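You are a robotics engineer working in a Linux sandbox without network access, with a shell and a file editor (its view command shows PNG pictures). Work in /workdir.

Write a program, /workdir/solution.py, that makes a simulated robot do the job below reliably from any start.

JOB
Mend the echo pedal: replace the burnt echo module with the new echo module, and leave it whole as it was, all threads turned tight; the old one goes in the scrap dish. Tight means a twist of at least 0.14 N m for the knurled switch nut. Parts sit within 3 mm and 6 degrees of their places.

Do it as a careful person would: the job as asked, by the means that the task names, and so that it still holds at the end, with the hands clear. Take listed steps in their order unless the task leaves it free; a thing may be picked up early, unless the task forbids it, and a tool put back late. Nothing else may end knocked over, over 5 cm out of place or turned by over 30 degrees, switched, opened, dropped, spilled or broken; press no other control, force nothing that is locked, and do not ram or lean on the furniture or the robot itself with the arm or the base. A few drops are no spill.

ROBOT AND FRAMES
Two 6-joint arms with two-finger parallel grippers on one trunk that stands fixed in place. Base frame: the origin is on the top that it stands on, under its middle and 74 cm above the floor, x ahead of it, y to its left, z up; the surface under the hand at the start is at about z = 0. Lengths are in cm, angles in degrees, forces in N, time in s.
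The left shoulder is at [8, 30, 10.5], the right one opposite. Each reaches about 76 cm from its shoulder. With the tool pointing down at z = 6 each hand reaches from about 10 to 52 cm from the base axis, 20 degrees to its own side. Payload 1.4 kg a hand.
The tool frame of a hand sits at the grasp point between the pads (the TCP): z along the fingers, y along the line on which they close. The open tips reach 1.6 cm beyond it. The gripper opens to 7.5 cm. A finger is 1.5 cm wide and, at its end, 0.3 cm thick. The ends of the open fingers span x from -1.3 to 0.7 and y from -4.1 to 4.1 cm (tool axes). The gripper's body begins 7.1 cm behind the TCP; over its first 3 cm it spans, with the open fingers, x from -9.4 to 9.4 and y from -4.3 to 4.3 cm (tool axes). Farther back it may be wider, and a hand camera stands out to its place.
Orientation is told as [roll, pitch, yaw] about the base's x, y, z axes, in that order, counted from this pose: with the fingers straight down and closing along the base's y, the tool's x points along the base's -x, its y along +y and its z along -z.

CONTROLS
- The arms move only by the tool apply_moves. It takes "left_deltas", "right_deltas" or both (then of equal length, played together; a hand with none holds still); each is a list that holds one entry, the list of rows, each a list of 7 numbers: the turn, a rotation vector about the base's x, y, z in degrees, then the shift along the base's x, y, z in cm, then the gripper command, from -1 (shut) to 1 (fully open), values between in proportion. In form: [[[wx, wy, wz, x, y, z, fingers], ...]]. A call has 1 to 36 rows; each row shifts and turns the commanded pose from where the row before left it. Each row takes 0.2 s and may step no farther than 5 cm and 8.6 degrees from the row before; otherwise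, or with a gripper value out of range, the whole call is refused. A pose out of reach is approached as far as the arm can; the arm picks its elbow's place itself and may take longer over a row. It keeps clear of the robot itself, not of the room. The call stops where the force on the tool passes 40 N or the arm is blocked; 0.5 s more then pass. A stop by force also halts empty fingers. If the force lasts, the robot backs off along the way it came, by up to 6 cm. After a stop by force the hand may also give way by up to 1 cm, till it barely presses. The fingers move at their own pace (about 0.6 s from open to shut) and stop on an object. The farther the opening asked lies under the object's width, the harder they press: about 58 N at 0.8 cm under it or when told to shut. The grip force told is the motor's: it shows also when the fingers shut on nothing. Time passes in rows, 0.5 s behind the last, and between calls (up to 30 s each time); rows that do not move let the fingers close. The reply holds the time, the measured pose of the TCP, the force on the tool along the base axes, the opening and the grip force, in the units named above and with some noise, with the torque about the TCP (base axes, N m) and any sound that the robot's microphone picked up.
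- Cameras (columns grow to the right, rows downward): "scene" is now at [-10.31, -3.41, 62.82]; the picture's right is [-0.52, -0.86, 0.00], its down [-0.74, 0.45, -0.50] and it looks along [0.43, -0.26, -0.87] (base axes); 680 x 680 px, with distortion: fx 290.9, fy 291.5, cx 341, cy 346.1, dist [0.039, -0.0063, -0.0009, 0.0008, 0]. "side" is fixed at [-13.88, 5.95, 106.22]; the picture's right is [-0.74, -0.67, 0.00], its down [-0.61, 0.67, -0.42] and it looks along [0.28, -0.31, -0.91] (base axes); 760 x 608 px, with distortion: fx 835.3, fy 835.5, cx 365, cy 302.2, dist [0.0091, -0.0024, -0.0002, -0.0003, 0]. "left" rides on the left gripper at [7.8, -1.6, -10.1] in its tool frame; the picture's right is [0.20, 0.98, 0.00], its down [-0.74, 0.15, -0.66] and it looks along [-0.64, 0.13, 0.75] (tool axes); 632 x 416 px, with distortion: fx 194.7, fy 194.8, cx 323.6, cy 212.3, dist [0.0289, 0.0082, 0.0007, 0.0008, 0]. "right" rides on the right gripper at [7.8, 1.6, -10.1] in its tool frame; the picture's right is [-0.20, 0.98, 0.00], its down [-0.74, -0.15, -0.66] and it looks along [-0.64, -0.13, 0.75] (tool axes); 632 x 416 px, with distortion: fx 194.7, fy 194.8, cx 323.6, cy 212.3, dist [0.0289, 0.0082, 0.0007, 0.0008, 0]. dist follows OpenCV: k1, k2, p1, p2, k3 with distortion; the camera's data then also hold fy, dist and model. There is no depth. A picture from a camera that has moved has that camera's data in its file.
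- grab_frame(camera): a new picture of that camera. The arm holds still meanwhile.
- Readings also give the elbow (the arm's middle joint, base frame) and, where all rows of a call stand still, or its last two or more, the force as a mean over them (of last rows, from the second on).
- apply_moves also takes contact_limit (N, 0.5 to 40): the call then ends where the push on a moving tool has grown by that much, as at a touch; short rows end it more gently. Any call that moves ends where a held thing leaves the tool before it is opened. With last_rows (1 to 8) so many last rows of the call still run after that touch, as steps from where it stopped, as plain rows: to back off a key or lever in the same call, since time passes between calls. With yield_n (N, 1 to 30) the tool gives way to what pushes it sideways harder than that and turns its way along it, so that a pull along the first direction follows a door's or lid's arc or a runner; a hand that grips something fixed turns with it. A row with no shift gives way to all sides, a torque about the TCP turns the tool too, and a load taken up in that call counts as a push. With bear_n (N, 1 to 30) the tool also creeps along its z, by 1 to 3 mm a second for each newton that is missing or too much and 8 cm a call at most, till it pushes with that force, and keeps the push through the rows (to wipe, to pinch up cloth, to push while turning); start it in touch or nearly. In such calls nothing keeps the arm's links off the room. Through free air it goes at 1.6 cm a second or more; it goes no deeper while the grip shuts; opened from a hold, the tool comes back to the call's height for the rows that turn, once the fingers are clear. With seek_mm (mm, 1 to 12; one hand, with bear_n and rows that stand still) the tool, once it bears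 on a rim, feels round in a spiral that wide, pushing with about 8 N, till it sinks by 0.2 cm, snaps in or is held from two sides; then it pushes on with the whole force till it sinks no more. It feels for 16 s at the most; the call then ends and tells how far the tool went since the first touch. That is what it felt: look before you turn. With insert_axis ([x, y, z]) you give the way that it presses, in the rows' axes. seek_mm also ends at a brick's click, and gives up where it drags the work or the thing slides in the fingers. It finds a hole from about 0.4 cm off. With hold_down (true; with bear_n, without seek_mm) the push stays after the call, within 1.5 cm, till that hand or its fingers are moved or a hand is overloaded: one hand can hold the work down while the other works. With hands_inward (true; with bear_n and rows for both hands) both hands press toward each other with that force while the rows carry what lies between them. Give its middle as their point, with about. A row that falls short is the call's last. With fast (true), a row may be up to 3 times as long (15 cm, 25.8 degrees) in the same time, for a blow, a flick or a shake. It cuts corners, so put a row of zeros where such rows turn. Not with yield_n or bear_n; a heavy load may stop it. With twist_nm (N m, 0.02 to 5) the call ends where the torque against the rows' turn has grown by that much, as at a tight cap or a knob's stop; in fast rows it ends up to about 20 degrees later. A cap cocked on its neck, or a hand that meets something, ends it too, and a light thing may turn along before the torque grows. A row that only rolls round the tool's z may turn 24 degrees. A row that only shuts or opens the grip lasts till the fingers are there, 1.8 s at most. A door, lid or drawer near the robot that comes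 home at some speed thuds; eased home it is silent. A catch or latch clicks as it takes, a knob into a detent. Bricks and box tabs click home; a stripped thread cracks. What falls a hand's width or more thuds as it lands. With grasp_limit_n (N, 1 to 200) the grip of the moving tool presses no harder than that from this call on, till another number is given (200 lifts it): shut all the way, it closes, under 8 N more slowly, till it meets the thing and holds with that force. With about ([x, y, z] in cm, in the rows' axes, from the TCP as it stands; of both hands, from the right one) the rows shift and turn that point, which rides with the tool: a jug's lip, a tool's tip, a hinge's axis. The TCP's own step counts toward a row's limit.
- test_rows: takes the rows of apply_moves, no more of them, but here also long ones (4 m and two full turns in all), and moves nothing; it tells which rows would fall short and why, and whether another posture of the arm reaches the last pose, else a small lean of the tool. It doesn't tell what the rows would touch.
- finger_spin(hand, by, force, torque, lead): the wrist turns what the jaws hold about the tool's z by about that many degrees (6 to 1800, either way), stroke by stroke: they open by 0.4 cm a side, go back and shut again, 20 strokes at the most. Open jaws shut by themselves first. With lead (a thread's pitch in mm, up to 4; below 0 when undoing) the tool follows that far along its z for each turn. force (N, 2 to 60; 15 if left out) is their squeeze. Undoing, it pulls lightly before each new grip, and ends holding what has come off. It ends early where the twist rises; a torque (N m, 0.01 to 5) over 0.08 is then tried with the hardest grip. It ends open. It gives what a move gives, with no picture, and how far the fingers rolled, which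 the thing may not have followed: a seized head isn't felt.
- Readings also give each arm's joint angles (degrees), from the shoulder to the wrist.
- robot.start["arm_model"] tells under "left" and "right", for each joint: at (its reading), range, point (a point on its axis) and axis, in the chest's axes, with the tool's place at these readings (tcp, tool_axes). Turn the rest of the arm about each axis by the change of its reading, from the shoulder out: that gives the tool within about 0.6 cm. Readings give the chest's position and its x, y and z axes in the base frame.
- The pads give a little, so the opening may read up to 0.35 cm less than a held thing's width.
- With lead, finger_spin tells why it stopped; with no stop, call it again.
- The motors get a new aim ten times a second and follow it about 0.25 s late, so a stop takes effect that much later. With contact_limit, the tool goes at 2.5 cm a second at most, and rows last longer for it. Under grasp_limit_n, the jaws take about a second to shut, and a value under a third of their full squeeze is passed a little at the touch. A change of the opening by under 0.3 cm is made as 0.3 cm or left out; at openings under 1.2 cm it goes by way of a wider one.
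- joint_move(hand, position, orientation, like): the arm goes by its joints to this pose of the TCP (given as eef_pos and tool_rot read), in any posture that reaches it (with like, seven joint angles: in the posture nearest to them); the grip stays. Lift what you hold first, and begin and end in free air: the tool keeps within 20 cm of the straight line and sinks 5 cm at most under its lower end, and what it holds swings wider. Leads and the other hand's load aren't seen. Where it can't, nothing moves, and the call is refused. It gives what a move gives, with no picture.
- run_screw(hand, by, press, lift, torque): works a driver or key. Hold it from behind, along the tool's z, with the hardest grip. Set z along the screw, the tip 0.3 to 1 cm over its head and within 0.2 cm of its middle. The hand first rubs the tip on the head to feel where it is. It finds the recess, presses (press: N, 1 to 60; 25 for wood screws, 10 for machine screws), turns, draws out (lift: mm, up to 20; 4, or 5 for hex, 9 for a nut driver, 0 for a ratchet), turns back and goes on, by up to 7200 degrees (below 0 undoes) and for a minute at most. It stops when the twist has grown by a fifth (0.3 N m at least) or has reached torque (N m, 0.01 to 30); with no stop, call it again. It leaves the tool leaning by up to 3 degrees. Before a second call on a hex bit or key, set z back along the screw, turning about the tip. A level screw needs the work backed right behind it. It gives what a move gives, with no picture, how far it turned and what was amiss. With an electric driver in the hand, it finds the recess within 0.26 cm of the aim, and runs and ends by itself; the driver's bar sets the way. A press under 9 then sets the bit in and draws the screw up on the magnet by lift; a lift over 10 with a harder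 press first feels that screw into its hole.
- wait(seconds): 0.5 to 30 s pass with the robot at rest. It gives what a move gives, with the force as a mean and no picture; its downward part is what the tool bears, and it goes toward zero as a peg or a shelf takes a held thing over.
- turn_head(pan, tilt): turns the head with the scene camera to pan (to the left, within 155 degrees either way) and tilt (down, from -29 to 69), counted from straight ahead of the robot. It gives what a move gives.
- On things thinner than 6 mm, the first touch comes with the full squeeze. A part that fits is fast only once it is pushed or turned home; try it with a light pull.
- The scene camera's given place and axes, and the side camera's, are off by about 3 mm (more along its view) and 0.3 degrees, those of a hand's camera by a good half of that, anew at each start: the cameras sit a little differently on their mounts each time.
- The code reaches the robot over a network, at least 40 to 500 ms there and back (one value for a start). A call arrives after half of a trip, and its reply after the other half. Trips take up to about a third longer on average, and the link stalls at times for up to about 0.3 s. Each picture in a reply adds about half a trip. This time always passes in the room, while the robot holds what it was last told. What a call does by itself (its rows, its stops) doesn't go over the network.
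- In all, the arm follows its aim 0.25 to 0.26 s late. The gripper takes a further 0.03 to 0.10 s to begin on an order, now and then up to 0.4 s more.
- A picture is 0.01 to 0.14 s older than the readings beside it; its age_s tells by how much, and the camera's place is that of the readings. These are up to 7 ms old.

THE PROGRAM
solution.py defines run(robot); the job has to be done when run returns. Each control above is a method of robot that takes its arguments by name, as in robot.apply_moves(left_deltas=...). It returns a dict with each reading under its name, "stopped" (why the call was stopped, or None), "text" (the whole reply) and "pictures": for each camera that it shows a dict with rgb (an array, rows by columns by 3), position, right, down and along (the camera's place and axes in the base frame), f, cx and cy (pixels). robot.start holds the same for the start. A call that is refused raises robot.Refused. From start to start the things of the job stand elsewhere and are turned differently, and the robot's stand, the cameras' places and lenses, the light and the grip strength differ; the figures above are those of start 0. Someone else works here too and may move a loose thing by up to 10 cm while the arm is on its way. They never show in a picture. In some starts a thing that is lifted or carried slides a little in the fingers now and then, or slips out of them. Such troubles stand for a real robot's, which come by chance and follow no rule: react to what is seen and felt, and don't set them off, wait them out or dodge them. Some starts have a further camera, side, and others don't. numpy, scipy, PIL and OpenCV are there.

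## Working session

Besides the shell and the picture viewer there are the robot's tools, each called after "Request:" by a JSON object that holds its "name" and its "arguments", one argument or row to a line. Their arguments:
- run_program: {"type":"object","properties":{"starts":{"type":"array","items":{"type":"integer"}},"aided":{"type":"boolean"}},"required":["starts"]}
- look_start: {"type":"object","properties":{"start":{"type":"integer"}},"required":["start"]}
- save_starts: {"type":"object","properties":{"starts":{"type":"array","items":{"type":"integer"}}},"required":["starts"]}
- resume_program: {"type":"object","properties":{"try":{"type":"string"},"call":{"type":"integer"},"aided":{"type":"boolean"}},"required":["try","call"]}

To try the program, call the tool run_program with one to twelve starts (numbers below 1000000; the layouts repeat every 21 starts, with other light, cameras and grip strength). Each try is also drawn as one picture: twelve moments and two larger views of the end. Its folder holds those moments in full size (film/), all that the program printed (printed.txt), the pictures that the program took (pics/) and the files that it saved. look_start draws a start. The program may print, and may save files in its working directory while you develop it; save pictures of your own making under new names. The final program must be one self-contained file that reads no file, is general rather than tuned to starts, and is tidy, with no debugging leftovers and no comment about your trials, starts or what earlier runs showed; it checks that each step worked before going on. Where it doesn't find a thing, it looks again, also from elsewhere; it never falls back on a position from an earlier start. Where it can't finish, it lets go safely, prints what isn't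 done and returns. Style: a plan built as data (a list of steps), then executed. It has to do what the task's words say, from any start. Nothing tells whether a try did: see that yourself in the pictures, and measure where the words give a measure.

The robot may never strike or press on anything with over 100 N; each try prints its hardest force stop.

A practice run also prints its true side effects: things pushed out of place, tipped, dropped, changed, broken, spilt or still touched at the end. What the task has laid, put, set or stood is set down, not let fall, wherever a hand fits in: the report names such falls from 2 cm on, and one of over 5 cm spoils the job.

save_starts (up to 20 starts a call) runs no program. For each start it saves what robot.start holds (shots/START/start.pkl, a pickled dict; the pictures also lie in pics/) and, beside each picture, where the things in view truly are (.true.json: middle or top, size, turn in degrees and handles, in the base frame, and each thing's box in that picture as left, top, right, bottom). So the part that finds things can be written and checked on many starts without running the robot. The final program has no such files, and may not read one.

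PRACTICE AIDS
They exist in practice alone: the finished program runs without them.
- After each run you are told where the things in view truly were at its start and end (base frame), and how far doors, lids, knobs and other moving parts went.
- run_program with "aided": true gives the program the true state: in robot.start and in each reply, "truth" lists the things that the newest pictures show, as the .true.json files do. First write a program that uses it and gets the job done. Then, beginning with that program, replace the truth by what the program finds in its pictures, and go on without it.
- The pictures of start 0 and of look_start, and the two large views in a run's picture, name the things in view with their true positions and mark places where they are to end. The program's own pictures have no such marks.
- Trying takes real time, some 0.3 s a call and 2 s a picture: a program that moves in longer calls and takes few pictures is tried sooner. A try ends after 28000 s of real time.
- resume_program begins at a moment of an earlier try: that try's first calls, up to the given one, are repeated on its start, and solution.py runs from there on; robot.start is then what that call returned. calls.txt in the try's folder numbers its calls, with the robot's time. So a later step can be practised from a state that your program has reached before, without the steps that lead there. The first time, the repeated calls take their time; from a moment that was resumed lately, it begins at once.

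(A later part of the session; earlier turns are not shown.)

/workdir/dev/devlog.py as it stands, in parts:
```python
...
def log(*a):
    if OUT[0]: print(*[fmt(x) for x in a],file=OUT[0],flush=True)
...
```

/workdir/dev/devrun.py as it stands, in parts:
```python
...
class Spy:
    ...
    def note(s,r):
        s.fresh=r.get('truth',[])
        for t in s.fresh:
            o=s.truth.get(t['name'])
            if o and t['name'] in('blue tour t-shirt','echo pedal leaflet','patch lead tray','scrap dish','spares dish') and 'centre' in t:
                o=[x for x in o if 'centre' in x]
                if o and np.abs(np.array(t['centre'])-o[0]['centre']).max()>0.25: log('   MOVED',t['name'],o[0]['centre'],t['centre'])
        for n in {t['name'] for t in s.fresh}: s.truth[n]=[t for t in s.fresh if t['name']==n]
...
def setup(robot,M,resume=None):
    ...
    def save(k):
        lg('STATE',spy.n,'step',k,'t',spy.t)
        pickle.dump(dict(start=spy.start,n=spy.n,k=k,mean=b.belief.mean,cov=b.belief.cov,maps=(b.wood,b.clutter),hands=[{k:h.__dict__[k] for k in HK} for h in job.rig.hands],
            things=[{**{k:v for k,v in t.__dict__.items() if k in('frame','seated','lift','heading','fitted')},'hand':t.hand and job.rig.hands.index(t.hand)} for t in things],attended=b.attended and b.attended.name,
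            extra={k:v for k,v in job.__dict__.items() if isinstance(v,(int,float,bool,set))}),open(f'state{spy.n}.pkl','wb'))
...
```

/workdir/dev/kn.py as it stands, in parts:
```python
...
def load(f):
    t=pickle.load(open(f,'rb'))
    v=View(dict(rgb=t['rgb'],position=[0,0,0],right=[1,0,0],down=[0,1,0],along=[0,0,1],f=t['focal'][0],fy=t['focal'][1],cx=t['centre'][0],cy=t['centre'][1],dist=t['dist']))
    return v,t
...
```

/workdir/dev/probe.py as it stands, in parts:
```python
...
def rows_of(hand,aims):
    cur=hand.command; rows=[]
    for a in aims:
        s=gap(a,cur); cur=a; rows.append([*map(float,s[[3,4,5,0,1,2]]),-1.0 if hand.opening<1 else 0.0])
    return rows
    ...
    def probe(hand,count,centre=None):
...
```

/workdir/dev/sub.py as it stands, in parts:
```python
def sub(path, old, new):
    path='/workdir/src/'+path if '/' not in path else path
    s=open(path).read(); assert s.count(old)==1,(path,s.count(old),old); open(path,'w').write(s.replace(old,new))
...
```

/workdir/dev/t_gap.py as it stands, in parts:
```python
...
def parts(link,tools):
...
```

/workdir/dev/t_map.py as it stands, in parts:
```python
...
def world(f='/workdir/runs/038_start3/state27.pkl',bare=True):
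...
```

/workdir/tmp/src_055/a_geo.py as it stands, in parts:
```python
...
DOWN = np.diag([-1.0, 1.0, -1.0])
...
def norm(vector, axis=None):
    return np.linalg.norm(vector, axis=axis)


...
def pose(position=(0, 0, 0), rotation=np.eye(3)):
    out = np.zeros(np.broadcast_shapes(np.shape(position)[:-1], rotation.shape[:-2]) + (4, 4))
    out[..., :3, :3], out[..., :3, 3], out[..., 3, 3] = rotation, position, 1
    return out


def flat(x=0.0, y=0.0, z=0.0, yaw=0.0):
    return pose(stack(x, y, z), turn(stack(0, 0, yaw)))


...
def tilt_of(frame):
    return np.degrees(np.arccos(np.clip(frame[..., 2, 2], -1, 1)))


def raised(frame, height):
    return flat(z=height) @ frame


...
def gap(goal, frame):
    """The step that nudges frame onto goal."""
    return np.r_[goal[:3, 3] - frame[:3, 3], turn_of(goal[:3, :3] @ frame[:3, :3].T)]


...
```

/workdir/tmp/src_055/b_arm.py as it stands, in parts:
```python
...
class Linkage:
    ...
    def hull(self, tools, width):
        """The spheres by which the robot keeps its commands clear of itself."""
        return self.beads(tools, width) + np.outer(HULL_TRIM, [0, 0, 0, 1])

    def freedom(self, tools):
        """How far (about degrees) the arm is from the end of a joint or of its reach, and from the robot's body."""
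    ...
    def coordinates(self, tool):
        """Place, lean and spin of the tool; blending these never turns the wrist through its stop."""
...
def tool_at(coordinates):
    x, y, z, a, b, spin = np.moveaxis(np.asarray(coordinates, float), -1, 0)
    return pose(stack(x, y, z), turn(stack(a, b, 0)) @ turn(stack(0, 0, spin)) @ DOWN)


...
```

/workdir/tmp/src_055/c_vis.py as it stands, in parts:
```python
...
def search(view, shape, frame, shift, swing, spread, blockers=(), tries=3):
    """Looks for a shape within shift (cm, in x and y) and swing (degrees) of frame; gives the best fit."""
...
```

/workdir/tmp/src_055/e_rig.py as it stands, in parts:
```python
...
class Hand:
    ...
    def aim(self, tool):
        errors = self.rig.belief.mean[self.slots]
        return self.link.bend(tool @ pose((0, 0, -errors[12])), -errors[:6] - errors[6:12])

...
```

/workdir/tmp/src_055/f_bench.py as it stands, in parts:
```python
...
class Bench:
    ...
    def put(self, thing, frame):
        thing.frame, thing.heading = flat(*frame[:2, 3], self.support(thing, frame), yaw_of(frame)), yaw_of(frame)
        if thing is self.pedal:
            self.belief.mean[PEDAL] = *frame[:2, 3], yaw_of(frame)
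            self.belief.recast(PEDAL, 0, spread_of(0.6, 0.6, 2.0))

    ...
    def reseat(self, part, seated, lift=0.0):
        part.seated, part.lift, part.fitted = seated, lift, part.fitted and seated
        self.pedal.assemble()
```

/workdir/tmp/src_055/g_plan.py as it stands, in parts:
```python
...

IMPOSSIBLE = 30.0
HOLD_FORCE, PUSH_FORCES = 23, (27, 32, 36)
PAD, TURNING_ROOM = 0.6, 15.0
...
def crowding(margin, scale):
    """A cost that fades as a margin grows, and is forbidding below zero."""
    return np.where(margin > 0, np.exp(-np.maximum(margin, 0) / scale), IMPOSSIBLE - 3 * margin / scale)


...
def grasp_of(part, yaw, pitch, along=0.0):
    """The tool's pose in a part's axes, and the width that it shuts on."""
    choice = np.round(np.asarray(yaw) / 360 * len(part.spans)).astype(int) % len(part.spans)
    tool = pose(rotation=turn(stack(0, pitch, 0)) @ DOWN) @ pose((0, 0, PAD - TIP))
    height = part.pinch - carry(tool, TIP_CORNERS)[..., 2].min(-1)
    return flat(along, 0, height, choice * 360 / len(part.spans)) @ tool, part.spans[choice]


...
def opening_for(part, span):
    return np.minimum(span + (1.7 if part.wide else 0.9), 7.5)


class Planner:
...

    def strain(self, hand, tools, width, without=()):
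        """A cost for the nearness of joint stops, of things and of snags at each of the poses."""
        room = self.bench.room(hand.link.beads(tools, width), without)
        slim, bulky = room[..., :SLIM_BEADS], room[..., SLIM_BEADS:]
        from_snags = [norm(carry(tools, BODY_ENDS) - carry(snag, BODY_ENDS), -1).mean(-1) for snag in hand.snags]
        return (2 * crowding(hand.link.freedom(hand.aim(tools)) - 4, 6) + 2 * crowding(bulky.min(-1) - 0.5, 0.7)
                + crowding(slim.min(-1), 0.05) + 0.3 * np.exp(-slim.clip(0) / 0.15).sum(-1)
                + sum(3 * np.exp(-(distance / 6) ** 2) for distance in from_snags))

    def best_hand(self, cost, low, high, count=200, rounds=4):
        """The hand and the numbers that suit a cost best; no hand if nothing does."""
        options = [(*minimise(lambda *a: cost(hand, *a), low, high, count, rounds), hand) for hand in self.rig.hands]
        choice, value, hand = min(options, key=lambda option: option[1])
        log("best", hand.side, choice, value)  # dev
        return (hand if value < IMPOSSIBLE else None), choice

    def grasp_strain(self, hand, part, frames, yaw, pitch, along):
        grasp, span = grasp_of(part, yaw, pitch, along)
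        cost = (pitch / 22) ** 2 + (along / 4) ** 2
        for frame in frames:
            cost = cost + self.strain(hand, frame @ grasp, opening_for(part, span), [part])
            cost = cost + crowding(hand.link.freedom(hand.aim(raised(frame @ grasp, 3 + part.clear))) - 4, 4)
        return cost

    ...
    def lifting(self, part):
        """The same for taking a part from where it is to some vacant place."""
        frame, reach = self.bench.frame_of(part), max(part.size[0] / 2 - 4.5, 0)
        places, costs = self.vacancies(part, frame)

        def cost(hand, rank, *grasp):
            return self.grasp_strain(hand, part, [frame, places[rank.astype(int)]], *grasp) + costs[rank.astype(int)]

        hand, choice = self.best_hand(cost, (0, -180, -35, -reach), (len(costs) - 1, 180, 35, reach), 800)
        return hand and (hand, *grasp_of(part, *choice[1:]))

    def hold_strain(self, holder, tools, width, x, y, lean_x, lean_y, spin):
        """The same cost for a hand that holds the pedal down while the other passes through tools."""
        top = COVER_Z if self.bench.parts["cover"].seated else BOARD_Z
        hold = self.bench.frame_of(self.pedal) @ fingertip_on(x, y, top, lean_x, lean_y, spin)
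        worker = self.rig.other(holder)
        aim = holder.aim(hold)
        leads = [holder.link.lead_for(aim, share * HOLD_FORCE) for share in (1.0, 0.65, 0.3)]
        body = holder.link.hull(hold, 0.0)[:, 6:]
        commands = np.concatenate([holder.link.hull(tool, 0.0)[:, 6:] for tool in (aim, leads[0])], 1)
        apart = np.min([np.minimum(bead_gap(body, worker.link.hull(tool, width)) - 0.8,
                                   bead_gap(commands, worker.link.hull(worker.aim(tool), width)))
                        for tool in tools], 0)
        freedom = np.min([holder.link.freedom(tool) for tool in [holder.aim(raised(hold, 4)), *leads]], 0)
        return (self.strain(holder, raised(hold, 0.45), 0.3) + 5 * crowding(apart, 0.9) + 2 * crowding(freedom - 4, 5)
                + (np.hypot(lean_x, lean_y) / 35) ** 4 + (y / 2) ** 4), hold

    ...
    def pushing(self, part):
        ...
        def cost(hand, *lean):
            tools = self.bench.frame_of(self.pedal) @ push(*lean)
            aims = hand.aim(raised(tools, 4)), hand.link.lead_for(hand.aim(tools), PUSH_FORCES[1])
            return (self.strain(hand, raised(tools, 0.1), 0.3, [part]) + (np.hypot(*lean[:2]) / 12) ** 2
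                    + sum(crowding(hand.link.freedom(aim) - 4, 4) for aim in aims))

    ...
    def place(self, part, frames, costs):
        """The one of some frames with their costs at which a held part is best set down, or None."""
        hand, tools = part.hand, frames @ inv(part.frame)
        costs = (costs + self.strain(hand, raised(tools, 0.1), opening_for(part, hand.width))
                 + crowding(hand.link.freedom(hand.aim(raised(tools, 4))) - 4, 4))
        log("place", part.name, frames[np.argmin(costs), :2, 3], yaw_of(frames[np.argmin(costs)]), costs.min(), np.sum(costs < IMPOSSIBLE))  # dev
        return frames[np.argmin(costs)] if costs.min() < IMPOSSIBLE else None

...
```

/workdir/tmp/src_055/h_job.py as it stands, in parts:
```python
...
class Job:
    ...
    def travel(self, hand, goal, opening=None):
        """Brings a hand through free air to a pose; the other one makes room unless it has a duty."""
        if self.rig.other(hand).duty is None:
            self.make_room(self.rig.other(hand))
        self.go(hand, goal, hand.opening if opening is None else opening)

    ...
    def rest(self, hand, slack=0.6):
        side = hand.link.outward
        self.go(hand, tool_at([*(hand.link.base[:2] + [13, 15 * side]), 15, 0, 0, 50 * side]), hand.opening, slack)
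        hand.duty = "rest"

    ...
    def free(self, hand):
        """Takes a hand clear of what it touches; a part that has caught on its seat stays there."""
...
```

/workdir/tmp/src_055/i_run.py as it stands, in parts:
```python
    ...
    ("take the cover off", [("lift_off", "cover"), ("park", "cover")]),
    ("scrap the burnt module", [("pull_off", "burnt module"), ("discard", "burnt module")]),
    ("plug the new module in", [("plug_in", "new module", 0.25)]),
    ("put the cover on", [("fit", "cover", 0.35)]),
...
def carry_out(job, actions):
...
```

```bash
cd /workdir && cat dev/stub.sh; echo ------; cat dev/probe.py; echo ------; cat dev/t_self3.py | head -50; echo ------; cat dev/build.py; cat dev/sub.py
```

```text
#!/bin/bash
# stub.sh [resume-state] [extra args]
cat > /workdir/solution.py <<F
import sys; sys.path.insert(0,'/workdir/dev')
import devrun
import i_run as M
def run(robot): devrun.play(robot,M,None,${1:-None}${2:+,$2})
F
cd /workdir; python -c "import solution"
------
import sys,pickle,time; sys.path.insert(0,'/workdir/dev')
import devrun, i_run as M
from i_run import *
def rows_of(hand,aims):
    cur=hand.command; rows=[]
    for a in aims:
        s=gap(a,cur); cur=a; rows.append([*map(float,s[[3,4,5,0,1,2]]),-1.0 if hand.opening<1 else 0.0])
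    return rows
def run(robot):
    job,_=devrun.setup(robot,M); job.survey(); rng=np.random.default_rng(int(abs(robot.start['left_eef_pos'][0])*1000)); out=[]; t0=time.time()
    def sample(hand,n,centre=None):
        s=hand.link.outward
        if centre is None:
            c=stack(rng.uniform(2,30,n),s*rng.uniform(-32,55,n),rng.uniform(-4,14,n),rng.normal(0,24,n),rng.normal(0,24,n),rng.uniform(-180,180,n))
        else:
            c=stack(*(centre+rng.normal(0,2.5,(n,3))).T,rng.normal(0,22,n),rng.normal(0,22,n),rng.uniform(-180,180,n))
        c=c[hand.link.freedom(tool_at(c))>3]
        return np.array([hand.link.coordinates(t) for t in tool_at(c)])
    def danger(hand,c,arm):
        t=tool_at(c); b=hand.link.beads(t,hand.width); other=job.rig.other(hand); ob=other.link.beads(other.read,other.width)
        if arm: return bead_gap(b,ob)
        j=hand.link.posture(t); sh=np.linspace(0,1,6)[:,None]
        own=j['shoulder'][:,None]*(1-sh)+j['elbow'][:,None]*sh; own=np.concatenate([own,np.broadcast_to(hand.link.base*[1,1,0.4],(len(c),1,3))],1); own=stack(*np.moveaxis(own,-1,0),4.5)
        mast=np.array([(-0.2*z,0,z,4.5) for z in range(0,45,4)]+[(*other.link.base[:2],z,4.5) for z in (2,6,10)])
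        return np.minimum(np.minimum(bead_gap(b[:,:-10],own),bead_gap(b,mast)),bead_gap(b,ob))
    def probe(hand,count,centre=None):
        c=sample(hand,6000,centre); d=danger(hand,c,centre is not None); bad=c[(d<-0.5)&(d>-4)]; good=sample(hand,6000,None if centre is None else centre+[0,4*hand.link.outward,3]); good=good[danger(hand,good,False)>(6 if centre is None else 4.5)]
        if len(bad)==0 or len(good)==0: return
        here=hand.link.coordinates(hand.command); other=job.rig.other(hand)
        for b in bad[:count]:
            g=good[np.argmin(norm((good-b)*[1,1,1,.25,.25,.15],1))]
            up=g.copy(); up[2]=max(up[2],13); mid=(here+up)/2; mid[0]=max(mid[0],26); mid[2]=16
            pts=np.vstack([np.linspace(here,mid,3)[1:],np.linspace(mid,up,3)[1:],np.linspace(g,b,16)]); aims=tool_at(pts)
            try: r=robot.test_rows(**{hand.side+'_deltas':[rows_of(hand,aims)]})
            except robot.Refused as e: log('refused',e); continue
            out.append(dict(side=hand.side,aims=aims,text=r['text'],other=other.read,other_width=other.width,width=hand.width,arm=centre is not None))
        log('probed',hand.side,len(out),time.time()-t0)
        pickle.dump(dict(start={k:v for k,v in robot.start.items() if k!='truth'},data=out),open('probe.pkl','wb'))
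    for h in job.rig.hands: h.grip(0.0)
    for h in job.rig.hands: probe(h,90)
    for k in range(6):
        h=job.rig.hands[k%2]; o=job.rig.other(h)
        c=sample(h,3000); c=c[(c[:,2]>9)&(c[:,2]<12)&(c[:,0]>14)&(c[:,0]<26)&(np.abs(c[:,1])<18)]; c=c[job.planner.strain(h,tool_at(c),0.3)<3][0]
        if tried(job.travel,h,tool_at(c),0.0):
            o.grip(3.75 if k>2 else 0.0); probe(o,25,h.read[:3,3]); o.grip(0.0)
    job.withdraw()
------
from t_self import *
D=load(); h=[];f=[]
for d in D:
    l=d['link']; ob=d['olink'].hull(d['other'],d['other_width'])
    def g(t): return ((l.freedom(t)-4)/6, bead_gap(l.hull(t,d['width']),ob))
    f.append(g(d['free']))
    if d['hit'] is not None: h.append(g(d['hit']))
h=np.array(h); f=np.array(f); k=h.argmin(1)
for c in (0,1): print('hit',np.percentile(h[k==c,c],[0,10,50,90,97,100]).round(2),'free',np.percentile(f[:,c],[0,3,10]).round(2))
------
"""Joins src/*.py into one self-contained file."""
import glob, re, sys
HEAD = '''"""Mends the echo pedal: takes it apart, swaps the echo module and puts it together again.

The things are found by fitting their edges in the pictures. The same fits tell the errors of the arms' joints,
so that a hand is led by what its camera sees. PLAN, at the end, lists the steps; each one checks its result.
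"""
'''
parts = []
for path in sorted(glob.glob('/workdir/src/[a-z]_*.py')):
    lines = [l for l in open(path).read().split('\n') if not l.rstrip().endswith('# dev') and not re.match(r'from [a-z]_\w+ import \*', l)]
    parts.append('\n'.join(lines).strip('\n'))
text = HEAD + '\n\n\n'.join(parts) + '\n'
for n, l in enumerate(text.split('\n'), 1):
    if len(l) > 120: print('long', n, len(l), l.strip()[:60])
    if re.search(r'\b(log|trace|truth|save)\(', l) and 'np.log' not in l: print('dev left', n, l)
compile(text, 'solution.py', 'exec')
open(sys.argv[1] if len(sys.argv) > 1 else '/workdir/solution.py', 'w').write(text)
print(len(text.split('\n')), 'lines')
def sub(path, old, new):
    path='/workdir/src/'+path if '/' not in path else path
    s=open(path).read(); assert s.count(old)==1,(path,s.count(old),old); open(path,'w').write(s.replace(old,new))
def between(path, a, b, new):
    path='/workdir/src/'+path if '/' not in path else path
    s=open(path).read(); assert s.count(a)==1,(path,s.count(a),a); i=s.index(a); j=s.index(b,i+1) if b else len(s); open(path,'w').write(s[:i]+new+s[j:])
```

Request:
{"name": "save_starts", "arguments": {
  "starts": [192]
}}

```text
shots/192: start.pkl, pics/000_scene.true.json, pics/000_right.true.json, pics/000_left.true.json, pics/000_side.true.json
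```

```bash
cd /workdir && cat > dev/r192.py <<'E'
import sys,pickle,time,builtins; sys.path.insert(0,'/workdir/dev')
import devrun, i_run as M
from i_run import *
from probe import rows_of
def run(robot):
    start=pickle.load(open('/workdir/shots/192/start.pkl','rb'))
    class Wrap:
        Refused=robot.Refused
        def __getattr__(s,n): return getattr(robot,n)
    w=Wrap(); w.start=start
    job,_=devrun.setup(w,M); job.rig.robot.n=945; b=job.bench; P=b.parts
    for h in job.rig.hands:
        h.note(robot.start); h.command=h.sent=h.read; h.opening=h.width
    for n in ('knob 1','knob 2','knob 3','burnt module'): b.reseat(P[n],False)
    b.reseat(P['new module'],True); P['new module'].fitted=P['nut'].fitted=P['cover'].fitted=True
    for n,at in (('knob 1',(8.1,-17.3)),('knob 2',(12.1,-10.2)),('knob 3',(18.7,-28.1))): b.put(P[n],flat(*at,0,0))
    for k,step in list(enumerate(M.PLAN))[:3]:
        log('==',step[0]); M.carry_out(job,step[1])
    builtins.save(13)
    hand=job.rig.hands[1]; part=P['knob 1']; job.rest(job.rig.hands[0]); job.travel(hand,tool_at([17,-15,10,0,0,hand.link.coordinates(hand.tool)[5]]),2.6)
    rng=np.random.default_rng(0); out=[]; here=hand.link.coordinates(hand.command)
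    yaw,p,x,y=rng.uniform((-180,-55,4,-21),(180,55,13,-17),(20000,4)).T
    t=flat(x,y,0,0)@grasp_of(part,yaw,p,0*p)[0]; f=hand.link.freedom(t); f1=hand.link.freedom(flat(0,2.5,1.5)@t)
    for k in np.flatnonzero((f>-8)&(f<6)&(f1>8))[:160]:
        g=hand.link.coordinates(t[k]); a=g+[0,2.5,1.5,0,0,0]; up=a+[3,1,6,0,0,0]
        aims=tool_at(np.vstack([np.linspace(here,up,4)[1:],np.linspace(a,g+[0,-1,-0.6,0,0,0],21)]))
        rows=[r[:6]+[2.6/3.75-1] for r in rows_of(hand,aims)]
        try: r=robot.test_rows(right_deltas=[rows])
        except robot.Refused as e: log('refused',e); continue
        out.append(dict(aims=aims,text=r['text']))
    pickle.dump(out,open('probe.pkl','wb'))
    print('probed',len(out))
E
cat > solution.py <<'E'
import sys; sys.path.insert(0,'/workdir/dev')
from r192 import run
E
python -c "import solution"
```

```text
(no output)
```

Request:
{"name": "resume_program", "arguments": {
  "try": "056_start192",
  "call": 945,
  "aided": true
}}

```text
start 192: the program ran to its end; ended at 1745 s after 199 calls; force stops 0; side effects: none; picture: runs/058_start192/film.png
truly, at the start (base frame, cm): echo pedal base middle [23.1, -16.6, 2.7], turned -70.0 degrees; echo pedal cover middle [23.1, -16.6, 2.2], turned -70.0 degrees; new echo module middle [18.5, 0.1, 1.3], turned -96.0 degrees; knurled switch nut middle [25.2, -22.6, 4.1], turned -70.0 degrees; pedal knob middle [21.0, -10.8, 4.6], turned -70.0 degrees; pedal knob middle [22.1, -13.8, 4.6], turned -70.0 degrees; pedal knob middle [23.2, -16.8, 4.6], turned -70.0 degrees; patch lead middle [34.7, 30.9, 0.7]; power plug middle [46.7, 28.8, 0.9], turned -90.0 degrees; echo pedal leaflet middle [43.5, -28.9, 13.3], turned -80.0 degrees; power plug middle [46.7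, 32.8, 0.9], turned -90.0 degrees; power plug middle [46.7, 25.6, 0.9], turned -90.0 degrees; patch lead middle [34.7, 23.7, 0.7]; power plug middle [46.7, 36.0, 0.9], turned -90.0 degrees; patch lead tray middle [31.2, 30.8, 0.5], turned -90.0 degrees; patch lead middle [34.7, 38.1, 0.7]
truly, at the end (base frame, cm): echo pedal base middle [23.5, -16.9, 2.7], turned -69.0 degrees; echo pedal cover middle [23.6, -16.8, 2.1], turned -69.0 degrees; knurled switch nut middle [25.8, -22.7, 4.1], turned -42.0 degrees; pedal knob middle [8.1, -17.3, 0.8], turned -76.0 degrees; pedal knob middle [12.1, -10.2, 0.8], turned -63.0 degrees; pedal knob middle [18.7, -28.1, 0.8], turned -60.0 degrees; patch plug middle [24.8, 40.0, 1.1], turned -90.0 degrees; patch plug middle [24.8, 36.0, 1.1], turned -90.0 degrees; spares dish middle [18.9, 0.1, 0.7], turned -96.0 degrees; patch plug middle [24.8, 32.8, 1.1], turned -90.0 degrees; patch lead middle [34.7, 38.1, 0.7]; patch plug middle [24.8, 28.8, 1.1], turned -90.0 degrees; patch lead tray middle [31.2, 30.8, 0.5], turned -90.0 degrees; patch plug middle [24.8, 25.6, 1.1], turned -90.0 degrees; patch lead middle [34.7, 30.9, 0.7]; patch plug middle [24.8, 21.6, 1.1], turned -90.0 degrees
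probed 160
```

```bash
cd /workdir && cp tmp/solution_055.py solution.py && ls runs/058_start192 && grep -n "STATE\|TROUBLE" runs/058_start192/out.txt; python - <<'E'
import pickle,collections,re
D=pickle.load(open('/workdir/runs/058_start192/probe.pkl','rb'))
for d in D[:3]: print(d['text'][:700]); print('--')
print(collections.Counter(re.sub(r'[\d.]+','N',d['text'])[:160] for d in D).most_common(6))
E
cat dev/t_self.py | head -30
```

```text
calls.txt
film
film.png
out.txt
pics
printed.txt
probe.pkl
solution.py
state982.pkl
tr
61:982 STATE 982 step 13 t 1689.70
right hand would fall short: row 19, 20, 21, 22, 23, 24 (row 19: the arm would meet the robot's body; short by 0.5 cm and 0.0 degrees; no clear posture reaches the last pose from here; it does with the tool turned by [-11.0, -10.0, -3.0] degrees about the base axes)
--
right hand would fall short: row 14, 15, 16, 17, 18, 19, 20, 21, 22, 23, 24 (row 14: the arm would meet the robot's body; short by 0.3 cm and 0.0 degrees; no clear posture reaches the last pose from here; it does with the tool turned by [-14.0, -5.0, 3.0] degrees about the base axes)
--
right hand would fall short: row 23, 24 (row 23: the arm would meet the robot's body; short by 0.3 cm and 0.0 degrees; no clear posture reaches the last pose from here; it does with the tool turned by [-11.0, 7.0, 7.0] degrees about the base axes)
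--
[('every row is in reach', 36), ("right hand would fall short: row N, N, N, N, N (row N: the arm would meet the robot's body; short by N cm and N degrees; no clear posture reaches the last pose ", 12), ("right hand would fall short: row N, N, N, N, N, N (row N: the arm would meet the robot's body; short by N cm and N degrees; no clear posture reaches the last po", 11), ("right hand would fall short: row N, N, N, N, N, N, N, N, N, N, N (row N: the arm would meet the robot's body; short by N cm and N degrees; no clear posture reac", 11), ("right hand would fall short: row N, N, N, N, N, N, N, N, N (row N: the arm would meet the robot's body; short by N cm and N degrees; no clear posture reaches th", 11), ("right hand would fall short: row N, N (row N: the arm would meet the robot's body; short by N cm and N degrees; no clear posture reaches the last pose from here", 10)]
import sys,pickle,re,glob,collections; sys.path.insert(0,'/workdir/dev'); import devlog
from i_run import *
def ends(l,t):
    j=l.posture(t); return np.minimum(np.minimum(j['q']-l.range[:,0],l.range[:,1]-j['q']).min(-1),6*j['spare']-3)
def load():
    out=[]
    for f in glob.glob('/workdir/runs/*/probe.pkl'):
        P=pickle.load(open(f,'rb')); st=P['start']; chest=pose(st["chest position"],np.array(st["chest axes"],float).T)
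        L={s:Linkage(st['arm_model'][s],chest) for s in ('left','right')}
        for d in P['data']:
            m=re.search(r'fall short: row ([\d, ]+) \(row \d+: ([^;]*)',d['text']); bad=[int(x) for x in m[1].split(',')] if m else []
            l=L[d['side']]; o=L['right' if d['side']=='left' else 'left']; n=len(d['aims'])
            if 5 in bad or 6 in bad or ends(l,d['aims'][4:]).min()<1: continue
            k=min([b for b in bad if b>6],default=n+1)
            out.append(dict(link=l,olink=o,free=d['aims'][k-2],hit=d['aims'][k-1] if k<=n else None,why=m[2] if m and bad[0]==k else '?',start=f,**d))
    return out
if __name__=='__main__':
    D=load(); print(len(D),collections.Counter((d['why'],d['hit'] is None,d['arm']) for d in D))
    print(D[0]['link'].base,D[0]['link'].range,D[0]['link'].beads(D[0]['free'],0.0).shape)
    rows=[]
    for d in D:
        if d['hit'] is None: continue
        l=d['link']; t=d['free']; b=l.beads(t,d['width']); j=l.posture(t); ob=d['olink'].beads(d['other'],d['other_width'])
        def near(a,c):
            g=norm(a[:,None,:3]-c[None,:,:3],-1)-a[:,None,3]-c[None,:,3]; i=np.unravel_index(g.argmin(),g.shape); return round(g.min(),1),int(i[0]),int(i[1])
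        own=stack(*np.linspace(j['shoulder'],j['elbow'],11).T,4.5); base=np.array([(*l.base[:2],z,4.5) for z in (0,2,4,6,8,10)])
        mast=np.array([(0,0,z,4.5) for z in range(0,45,2)]); obase=base*[1,-1,1,1]
        r=dict(own=near(b[:-10],own),base=near(b[:-10],base),mast=near(b,mast),obase=near(b,obase),other=near(b,ob),fore=near(b[:44],b[-10:-4]))
        k=min([k for k in r if k!='fore'],key=lambda k:r[k][0]); rows.append((d['why'][-10:],k,r[k],r['fore']))
    for key in sorted({r[:2] for r in rows}):
```

```bash
cd /workdir && mv runs/058_start192/probe.pkl runs/058_start192/foot.pkl && cat > dev/t_foot.py <<'E'
from t_map import *
import re
job=world('/workdir/runs/058_start192/state982.pkl',False); h=job.rig.hands[1]; l=h.link
D=pickle.load(open('/workdir/runs/058_start192/foot.pkl','rb'))
rows=[];free=[]
for d in D:
    m=re.search(r'fall short: row ([\d, ]+) \(row \d+: ([^;]*)',d['text']); bad=[int(x) for x in m[1].split(',')] if m else []
    if not bad: free.append(l.freedom(d['aims'][-1])); continue
    if min(bad)<6: continue
    t=d['aims'][min(bad)-2]; hull=l.hull(t,2.6)[:-4]; g=norm(hull[:,None,:3]-l.stand[None,:,:3],-1)-hull[:,None,3]-l.stand[None,:,3]; i,j=np.unravel_index(g.argmin(),g.shape)
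    rows.append((l.freedom(t)/6,g.min(),i,j,*hull[i,:3],*t[:3,3],tilt_of(t@pose(rotation=DOWN))))
r=np.array(rows); np.set_printoptions(precision=2,suppress=True,linewidth=160)
print(len(r),'gap at last free row',np.percentile(r[:,0],[0,10,50,90,100]),'never hit',np.percentile(np.array(free)/6,[0,10,50,90,100]))
for i in np.unique(r[:,2]):
    s=r[r[:,2]==i]; print(int(i),len(s),np.percentile(s[:,1],[0,50,100]),'z',np.median(s[:,6]).round(1))
print(r[np.argsort(r[:,0])][::6])
print('aim offset',gap(h.aim(flat(8.1,-17.3)@grasp_of(job.parts['knob 1'],72.,35.)[0]),flat(8.1,-17.3)@grasp_of(job.parts['knob 1'],72.,35.)[0]))
E
export OMP_NUM_THREADS=1 OPENBLAS_NUM_THREADS=1; python dev/t_foot.py
```

```text
112 gap at last free row [-0.91 -0.47  0.03  0.59  1.03] never hit [-0.86 -0.69  0.04  0.65  0.97]
0 1 [0.42 0.42 0.42] z 1.4
4 6 [-0.6   0.88  1.98] z 1.7
10 6 [-0.5   1.18  2.33] z 2.1
11 6 [-0.72 -0.29  1.44] z 2.2
16 17 [-0.03  0.24  0.72] z 3.3
17 48 [-0.58  0.26  1.3 ] z 3.6
18 9 [0.   0.19 0.27] z 3.2
19 1 [0.31 0.31 0.31] z 4.6
20 11 [0.04 0.19 0.84] z 3.9
24 2 [0.25 0.53 0.8 ] z 6.1
25 3 [0.99 1.06 1.1 ] z 7.0
30 1 [0.71 0.71 0.71] z 7.3
47 1 [1.88 1.88 1.88] z 10.2
[[ -0.91   1.21  17.    16.    10.83 -18.35   3.38   9.62 -17.17   1.99   6.05]
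 [ -0.64   1.88  47.    16.     4.43 -22.57  10.17  12.81 -17.17   2.05  12.8 ]
 [ -0.42  -0.34  11.    16.     7.07 -18.24   2.28   5.92 -17.13   1.99  10.32]
 [ -0.32  -0.13  17.    16.    10.15 -19.63   2.92  10.52 -17.89   1.64  28.68]
 [ -0.25  -0.16  17.    16.    10.56 -20.38   3.26  10.62 -18.7    1.85   4.1 ]
 [ -0.16   0.04  20.    16.     8.7  -18.33   4.25  11.27 -17.71   2.36  12.53]
 [ -0.1    0.09  17.    16.     8.51 -18.04   3.76   9.01 -16.44   2.36   1.  ]
 [ -0.07   0.13  20.    16.     9.83 -18.93   3.69  12.48 -18.69   1.83  11.75]
 [ -0.03   0.17  18.    16.    10.46 -19.64   3.73  12.24 -19.15   2.06  15.78]
 [  0.02   0.16  16.    16.     8.2  -17.78   3.28   9.82 -17.29   1.88  11.31]
 [  0.05   0.25  18.    16.    10.21 -19.08   3.16  12.46 -18.96   2.1   14.25]
 [  0.12   0.31  19.    16.     4.78 -17.8    4.55   3.9  -16.25   2.81  21.55]
 [  0.2    0.25  17.    16.     9.95 -18.94   3.98   9.72 -17.18   2.7   20.89]
 [  0.25   0.45  16.    16.    10.45 -19.12   3.61  11.49 -17.56   2.48  31.97]
 [  0.3    1.98   4.    16.     9.69 -16.9    2.15  11.26 -16.99   2.72   9.91]
 [  0.4    0.54  17.    16.     9.45 -18.18   4.19   9.76 -16.43   2.91  20.32]
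 [  0.53   0.77  10.    16.     9.54 -18.13   2.11  11.12 -17.94   1.78  18.17]
 [  0.64   0.8   24.    16.    10.82 -20.88   6.51  12.06 -17.39   2.58  45.65]
 [  0.9    1.06  25.    16.     9.81 -19.     6.75  11.77 -16.91   2.18  27.78]]
aim offset [ 0.57 -0.76  0.52 -2.1   0.52  0.95]
```

```bash
cd /workdir && cat > dev/t_risk.py <<'E'
"""Share of moves of 3..10 cm that would leave a parked small part free-standing but too near the robot's stand."""
import glob,re,sys,numpy as np
rng=np.random.default_rng(0); a=rng.uniform(0,2*np.pi,4000); d=rng.uniform(3,10,4000); D=np.c_[d*np.cos(a),d*np.sin(a)]
def risk(p,extra):
    q=p+D; x,y=q[:,0],np.abs(q[:,1])
    plate=np.hypot(np.maximum(np.abs(x-8)-3.7,0),np.maximum(np.abs(y-30)-10.25,0)); mast=np.hypot(x,y)-5.5
    free=(plate>1.8)&(mast>1.8)
    caps=np.hypot(x-8.4,np.maximum(np.abs(y-30)-7.6,0))
    bad=(caps<5.0+extra)|(np.hypot(x,y)<7.7+extra)
    return (bad&free).sum()/max(free.sum(),1)
for pat in sys.argv[1:]:
    P=[]
    for f in glob.glob(pat):
        for l in open(f):
            m=re.search(r' place (knob \d|nut) \[\s*([-\d.]+),?\s+([-\d.]+)',l)
            if m: P.append((float(m[2]),float(m[3])))
    P=np.array(P); print(pat,len(P),'x',np.percentile(P[:,0],[0,10,50,90,100]),[round(np.mean([risk(p,e) for p in P]),4) for e in (0.6,0,-0.67)])
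E
grep -m3 " place " tmp/dry/038_3/out.txt; python dev/t_risk.py 'tmp/dry/*/out.txt' 'runs/05[0-4]*/out.txt'; cat runs/055_*/printed.txt runs/056_*/printed.txt | sed 's/knob [0-9]/knob/; s/left\|right/X/' | sort | uniq -c | sort -rn
```

```text
tmp/dry/*/out.txt 24 x [13.89  19.131 24.895 28.662 34.3  ] [np.float64(0.0034), np.float64(0.0004), np.float64(0.0)]
runs/05[0-4]*/out.txt 64 x [ 7.28  12.734 22.045 28.508 32.41 ] [np.float64(0.0123), np.float64(0.0026), np.float64(0.0)]
     23 The pedal is mended and the burnt module is in the scrap dish.
      9 plug_in: the knob is not where it was
      8 plug_in: no hand can take the knob
      4 plug_in: the X hand did not get to its goal
      3 plug_in: the knob does not come off
      2 screw_on: the X hand was stopped in row 11 (left hand): the arm was blocked (hand on something outside); the commanded pose is now the measured one
      2 pull_off: the X hand was stopped in row 8 (left hand): the force on the tool passed its limit at 40 N (the readings are from after the stop); the commanded pose is now the measured one
      2 pull_off: the X hand did not get to its goal
      2 pull_off: no free way for the X hand
      2 plug_in: the knob does not go onto its seat
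      1 screw_on: the fingers did not get hold of the nut
      1 pull_off: the pedal has been moved
      1 pull_off: the X hand was stopped in row 7 (right hand): the force on the tool passed its limit at 40 N (the readings are from after the stop); the commanded pose is now the measured one
      1 pull_off: the X hand was stopped in row 7 (left hand): the force on the tool passed its limit at 40 N (the readings are from after the stop); the commanded pose is now the measured one
      1 pull_off: the X hand was stopped in row 11 (left hand): the arm was blocked (hand on something outside); the commanded pose is now the measured one
      1 plug_in: the new module has been moved
      1 plug_in: the X hand was stopped in row 3 (right hand): the force on the tool passed its limit at 48 N (the readings are from after the stop); the commanded pose is now the measured one
      1 lift_off: the X hand was stopped in row 1 (left hand): the held thing left the tool; the commanded pose is now the measured one
      1 fit: the nut is not where it was
      1 fit: the cover is not where it was
      1 fit: the X hand was stopped in row 7 (left hand): the held thing left the tool; the commanded pose is now the measured one
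      1 check_pointer: the knob is turned by 5 degrees
      1 check_pointer: the knob is turned by -8 degrees
      1 check_pointer: the knob is turned by -5 degrees
      1 check_pointer: the knob is turned by -4 degrees
      1 Not done: put knob on; put knob 2 on; put knob 3 on; take the hands cleargrep: tmp/dry/038_3/out.txt: No such file or directory
```

```bash
cd /workdir && grep -n -- "- 4" src/g_plan.py && python - <<'E'
import sys; sys.path.insert(0,'dev')
from sub import sub
f='g_plan.py'
sub(f,'''IMPOSSIBLE = 30.0
''','''IMPOSSIBLE, MARGIN = 30.0, 4.0
''')
sub(f,'''    def strain(self, hand, tools, width, without=()):''','''    def strain(self, hand, tools, width, without=(), margin=MARGIN):''')
sub(f,'''        return (2 * crowding(hand.link.freedom(hand.aim(tools)) - 4, 6) + 2 * crowding(bulky.min(-1) - 0.5, 0.7)''',
      '''        return (2 * crowding(hand.link.freedom(hand.aim(tools)) - margin, 6) + 2 * crowding(bulky.min(-1) - 0.5, 0.7)''')
sub(f,'''    def grasp_strain(self, hand, part, frames, yaw, pitch, along):''','''    def grasp_strain(self, hand, part, frames, yaw, pitch, along, margin=MARGIN):''')
sub(f,'''opening_for(part, span), [part])
            cost = cost + crowding(hand.link.freedom(hand.aim(raised(frame @ grasp, 3 + part.clear))) - 4, 4)''',
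'''opening_for(part, span), [part], margin)
            cost = cost + crowding(hand.link.freedom(hand.aim(raised(frame @ grasp, 3 + part.clear))) - margin, 4)''')
sub(f,'''        """The same for taking a part from where it is to some vacant place."""''',
'''        """The same for taking a part from where it is to some vacant place; for a loose one that lies at the edge
        of the reach, with ever less margin."""''')
sub(f,'''            return self.grasp_strain(hand, part, [frame, places[rank.astype(int)]], *grasp) + costs[rank.astype(int)]

        hand, choice = self.best_hand(cost, (0, -180, -35, -reach), (len(costs) - 1, 180, 35, reach), 800)
        return hand and (hand, *grasp_of(part, *choice[1:]))
''','''            rank = rank.astype(int)
            return self.grasp_strain(hand, part, [frame, places[rank]], *grasp, margin) + costs[rank]

        for margin in [MARGIN] if part.seated else np.linspace(MARGIN, -MARGIN / 2, 4):
            hand, choice = self.best_hand(cost, (0, -180, -35, -reach), (len(costs) - 1, 180, 35, reach), 800)
            if hand:
                return hand, *grasp_of(part, *choice[1:])
        return None
''')
sub(f,'''        return (self.strain(holder, raised(hold, 0.45), 0.3) + 5 * crowding(apart, 0.9) + 2 * crowding(freedom - 4, 5)
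                + (np.hypot(lean_x, lean_y) / 35) ** 4 + (y / 2) ** 4), hold''',
'''        return (self.strain(holder, raised(hold, 0.45), 0.3) + 5 * crowding(apart, 0.9)
                + 2 * crowding(freedom - MARGIN, 5) + (np.hypot(lean_x, lean_y) / 35) ** 4 + (y / 2) ** 4), hold''')
sub(f,'''hand.link.freedom(aim) - 4, 4)''','''hand.link.freedom(aim) - MARGIN, 4)''')
sub(f,'''raised(tools, 4))) - 4, 4))''','''raised(tools, 4))) - MARGIN, 4))''')
E
python dev/build.py tmp/cand.py && bash dev/stub.sh "'/workdir/runs/058_start192/state982.pkl'" && cat solution.py && sed -n 978,986p runs/058_start192/calls.txt; tail -n 2 runs/058_start192/calls.txt
```

```text
61:        return (2 * crowding(hand.link.freedom(hand.aim(tools)) - 4, 6) + 2 * crowding(bulky.min(-1) - 0.5, 0.7)
77:            cost = cost + crowding(hand.link.freedom(hand.aim(raised(frame @ grasp, 3 + part.clear))) - 4, 4)
82:        limits = np.array([180, 35, max(part.size[0] / 2 - 4.5, 0)])
88:        frame, reach = self.bench.frame_of(part), max(part.size[0] / 2 - 4.5, 0)
110:        return (self.strain(holder, raised(hold, 0.45), 0.3) + 5 * crowding(apart, 0.9) + 2 * crowding(freedom - 4, 5)
177:                    + sum(crowding(hand.link.freedom(aim) - 4, 4) for aim in aims))
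243:                 + crowding(hand.link.freedom(hand.aim(raised(tools, 4))) - 4, 4))
2181 lines
import sys; sys.path.insert(0,'/workdir/dev')
import devrun
import i_run as M
def run(robot): devrun.play(robot,M,None,'/workdir/runs/058_start192/state982.pkl')
978 1684.6 s grab_frame
979 1689.7 s apply_moves
980 1690.0 s grab_frame
981 1690.5 s grab_frame
982 1692.5 s grab_frame
983 1699.9 s apply_moves
984 1701.7 s apply_moves
985 1702.9 s test_rows
986 1703.2 s test_rows
1143 1745.0 s test_rows
1144 1745.2 s test_rows
```

Request:
{"name": "resume_program", "arguments": {
  "try": "058_start192",
  "call": 982,
  "aided": true
}}

```text
start 192: the program ran to its end; ended at 2002 s after 203 calls; force stops 0; side effects: none; picture: runs/059_start192/film.png
truly, at the start (base frame, cm): echo pedal base middle [23.1, -16.6, 2.7], turned -70.0 degrees; echo pedal cover middle [23.1, -16.6, 2.2], turned -70.0 degrees; new echo module middle [18.5, 0.1, 1.3], turned -96.0 degrees; knurled switch nut middle [25.2, -22.6, 4.1], turned -70.0 degrees; pedal knob middle [21.0, -10.8, 4.6], turned -70.0 degrees; pedal knob middle [22.1, -13.8, 4.6], turned -70.0 degrees; pedal knob middle [23.2, -16.8, 4.6], turned -70.0 degrees; patch lead middle [34.7, 30.9, 0.7]; power plug middle [46.7, 28.8, 0.9], turned -90.0 degrees; echo pedal leaflet middle [43.5, -28.9, 13.3], turned -80.0 degrees; power plug middle [46.7, 32.8, 0.9], turned -90.0 degrees; power plug middle [46.7, 25.6, 0.9], turned -90.0 degrees; patch lead middle [34.7, 23.7, 0.7]; power plug middle [46.7, 36.0, 0.9], turned -90.0 degrees; patch lead tray middle [31.2, 30.8, 0.5], turned -90.0 degrees; patch lead middle [34.7, 38.1, 0.7]
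truly, at the end (base frame, cm): echo pedal base middle [23.5, -16.9, 2.7], turned -69.0 degrees; echo pedal cover middle [23.6, -16.8, 2.1], turned -69.0 degrees; knurled switch nut middle [25.8, -22.8, 4.1], turned -42.0 degrees; pedal knob middle [21.3, -11.2, 4.6], turned -68.0 degrees; pedal knob middle [22.4, -14.1, 4.6], turned -69.0 degrees; pedal knob middle [23.6, -17.1, 4.6], turned -71.0 degrees; burnt echo module middle [14.3, -45.9, 1.3], turned 30.0 degrees; scrap dish top [14.4, -45.7, 0.4], turned -74.0 degrees; scrap dish middle [14.4, -45.7, 0.7], turned -74.0 degrees; patch plug middle [24.8, 40.0, 1.1], turned -90.0 degrees; patch plug middle [24.8, 36.0, 1.1], turned -90.0 degrees; patch plug middle [24.8, 32.8, 1.1], turned -90.0 degrees; patch lead middle [34.7, 38.1, 0.7]; patch plug middle [24.8, 28.8, 1.1], turned -90.0 degrees; patch lead tray middle [31.2, 30.8, 0.5], turned -90.0 degrees; patch plug middle [24.8, 25.6, 1.1], turned -90.0 degrees
plug_in: the right hand did not get to its goal
plug_in: the right hand did not get to its goal
done 2001.2
```

```bash
cd /workdir && cp tmp/solution_055.py solution.py; d=$(ls -d runs/*_start192 | tail -n 1); echo $d; grep -v "measure\|mount\|pointer \|touch " $d/out.txt | cut -c1-230 | head -70
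```

```text
runs/059_start192
982 STATE 982 step 13 t 0
982 best right [61.14 10.89 0.00] 94.26
982 best right [27.00 61.11 10.69 0.00] 96.69
982 best right [40.46 61.34 13.64 0.00] 5.53
982 route right [5.46 0.00 0.00 0.00] [0.00 0.00]
985    !! apply_moves (right hand out of reach, approached as far as the arm can: row 3 (row 3: the arm would meet the robot's body; short by 0.1 cm and 4.0 degrees))
986    !! apply_moves (right hand out of reach, approached as far as the arm can: row 1 (row 1: the arm would meet the robot's body; short by 0.1 cm and 4.0 degrees))
987    !! apply_moves (right hand out of reach, approached as far as the arm can: row 1 (row 1: the arm would meet the robot's body; short by 0.1 cm and 4.0 degrees))
988    !! apply_moves (right hand out of reach, approached as far as the arm can: row 1 (row 1: the arm would meet the robot's body; short by 0.1 cm and 4.0 degrees))
988 settled right [0.57 -0.15 -1.94 0.20 -0.10 -70.71] lag [-0.71 -0.61 0.93 -0.36 0.57 2.48]
988 TROUBLE plug_in the right hand did not get to its goal
989    !! apply_moves (right hand out of reach, approached as far as the arm can: row 1 (row 1: the arm would meet the robot's body; short by 0.6 cm and 0.0 degrees))
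990 leaflet 0.95 184.00 0.63 [43.15 -28.45 0.07]
990 spot spares dish ((0.86 146.90 [18.81 0.48 -0.68]))
990 spot scrap dish ()
990 best right [131.99 10.84 0.00] 94.75
990 best right [27.20 130.59 22.70 0.00] 68.71
990 best right [171.04 133.30 13.61 0.00] 8.64
990 route right [5.40 0.00 0.00 0.00] [0.00 0.00]
994 settled right [0.04 -0.04 0.09 0.14 0.02 -0.21] lag [-0.12 -0.84 1.26 -0.57 0.37 2.40]
998 settled right [-0.00 -0.03 0.04 -0.11 -0.01 -0.16] lag [-0.51 -0.59 1.31 -0.45 0.54 2.39]
999 settled right [-0.01 -0.01 0.05 -0.10 0.21 -0.67] lag [-0.43 -0.48 1.31 -0.52 0.62 2.34]
1000 shut knob 1 1.57 1.70
1001 place knob 1 [15.36 -17.86] -2.91 2.56 429
1001 route right [5.88 0.00 0.00 0.00] [0.00 0.00]
1005 settled right [-0.04 -0.02 0.00 0.07 -0.16 -0.22] lag [0.87 0.91 0.35 -0.69 0.16 3.76]
1007 set down knob 1 [-0.06 0.16 -0.03 0.10 -0.30 0.23]
1011 best right [133.50 -4.79 0.00] 0.72
1011 route right [4.86 0.00 0.00 0.00] [0.00 0.00]
1016 settled right [-0.02 0.05 0.04 0.01 -0.24 0.08] lag [0.41 0.01 0.35 -0.21 -0.07 3.22]
1021 settled right [0.05 0.14 0.17 0.14 -0.20 0.02] lag [0.19 0.09 0.26 -0.05 0.12 3.08]
1025 settled right [-0.01 -0.03 -0.02 -0.01 -0.03 0.09] lag [0.13 0.18 -0.10 0.09 0.12 3.01]
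1026 shut knob 1 1.57 1.70
1028 route right [8.43 0.00 0.00 0.00] [0.00 0.00]
1030    TRUTH observe knob 1 believed [-0.23 -0.05 2.52 -0.02 -0.20 0.13] true [-0.31 0.04 2.50 1.00] tilt 0 abs err [0.34 0.42 0.02] pedal [0.58 0.60 1.75] 0
1032 settled right [-0.03 -0.05 0.04 -0.02 0.10 0.16] lag [-0.42 -0.25 1.07 -0.73 0.34 2.22]
1033    TRUTH observe knob 1 believed [0.02 0.03 1.51 0.10 -0.16 -0.27] true [-0.09 0.06 1.50 1.00] tilt 0 abs err [0.41 0.41 0.01] pedal [0.58 0.60 1.77] 0
1035 settled right [-0.06 -0.02 0.11 0.05 0.08 0.15] lag [-0.46 -0.39 1.09 -0.56 0.69 1.95]
1036    TRUTH observe knob 1 believed [0.08 0.02 1.16 0.11 -0.22 -0.28] true [0.01 0.02 1.10 1.00] tilt 0 abs err [0.42 0.45 0.06] pedal [0.57 0.60 1.81] 0
1038 settled right [-0.04 0.03 0.03 0.05 -0.12 -0.17] lag [-0.24 -0.46 0.98 -0.68 0.49 2.49]
1045    TRUTH observe knob 1 believed [0.08 -0.05 0.07 0.39 0.31 0.16] true [0.01 0.02 0.10 1.00] tilt 1 abs err [0.34 0.43 -0.03] pedal [0.56 0.60 1.78] 0
1045 borne [0.08 -0.05 0.07 0.39 0.31 0.16] [-0.80 -0.20 4.80]
1049 gauge knob 1 0.85 55.50 [0.02 0.01 -0.03 0.00 0.00 -0.00] was 0.07
1049    TRUTH seat knob 1 believed [0.00 0.00 0.00 0.00 0.00 0.00] true [0.01 0.02 0.10 1.00] tilt 0 abs err [0.36 0.50 -0.10] pedal [0.57 0.58 1.84] 0
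1049 best right [1.64 1.09 42.12] 0.16
1049 route right [9.09 0.00 0.00 0.00] [0.00 0.00]
1053 settled right [-0.04 0.06 0.07 0.01 -0.07 0.12] lag [0.17 -1.56 1.73 -0.66 -0.09 2.95]
1056 settled right [-0.02 -0.04 -0.09 -0.13 0.16 0.08] lag [0.05 -1.07 1.98 -0.92 -0.12 2.59]
1059    !! apply_moves (heard: snap)
1059 holding right [0.23 -0.15 23.98] [0.03 -0.11 -0.40 -0.75 -0.20 -0.11]
1059 ease right [0.25 2.24 3.09 7.31 -0.51 -0.33]
1062 gauge knob 1 0.87 48.00 [0.02 -0.05 0.05 0.05 -0.00 0.00] was 0.00
1062    TRUTH seat knob 1 believed [0.00 0.00 0.05 0.00 0.00 0.00] true [0.01 0.02 0.00 1.00] tilt 0 abs err [0.36 0.61 0.05] pedal [0.59 0.69 2.07] 0
1062 viewpoint right [-1.89 6.79 7.99 -3.39 -2.26 119.02] 3.59
1062 route right [7.99 0.00 0.00 0.00] [0.00 0.00]
1064 gauge knob 1 0.66 32.00 [0.02 -0.02 -0.09 0.02 0.03 -0.00] was 0.05
1064    TRUTH seat knob 1 believed [0.00 0.00 0.00 0.00 0.00 0.00] true [0.01 0.02 0.00 1.00] tilt 0 abs err [0.49 0.68 0.00] pedal [0.74 0.78 2.23] 0
1064 askew -1.50
1065 leaflet 0.85 166.00 0.57 [42.68 -28.21 0.33]
1065 spot spares dish ((0.69 117.90 [18.27 0.51 -0.41]))
1065 spot scrap dish ()
1065 STATE 1065 step 14 t 1803.70
1065 best right [142.47 -7.51 0.00] 0.42
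1065 route right [5.48 0.00 0.00 0.00] [0.00 0.00]
1069 settled right [0.11 -0.02 -0.02 0.08 0.11 -1.59] lag [-0.33 -0.18 0.68 -0.55 0.33 2.74]
1073 settled right [-0.02 -0.03 -0.02 0.03 -0.05 0.02] lag [-0.50 -0.20 0.99 -0.64 0.23 2.58]
1074 settled right [-0.03 0.01 0.00 0.03 -0.05 0.58] lag [-0.46 0.14 0.76 -0.65 0.24 2.57]
1075 shut knob 2 1.57 1.70
1077 route right [9.16 0.00 0.00 0.00] [0.00 0.00]
1079    TRUTH observe knob 2 believed [-0.21 0.18 2.77 0.82 -0.29 -0.27] true [-0.34 0.21 2.80 -1.00] tilt 1 abs err [0.58 0.59 -0.03] pedal [0.69 0.76 2.33] 0
```

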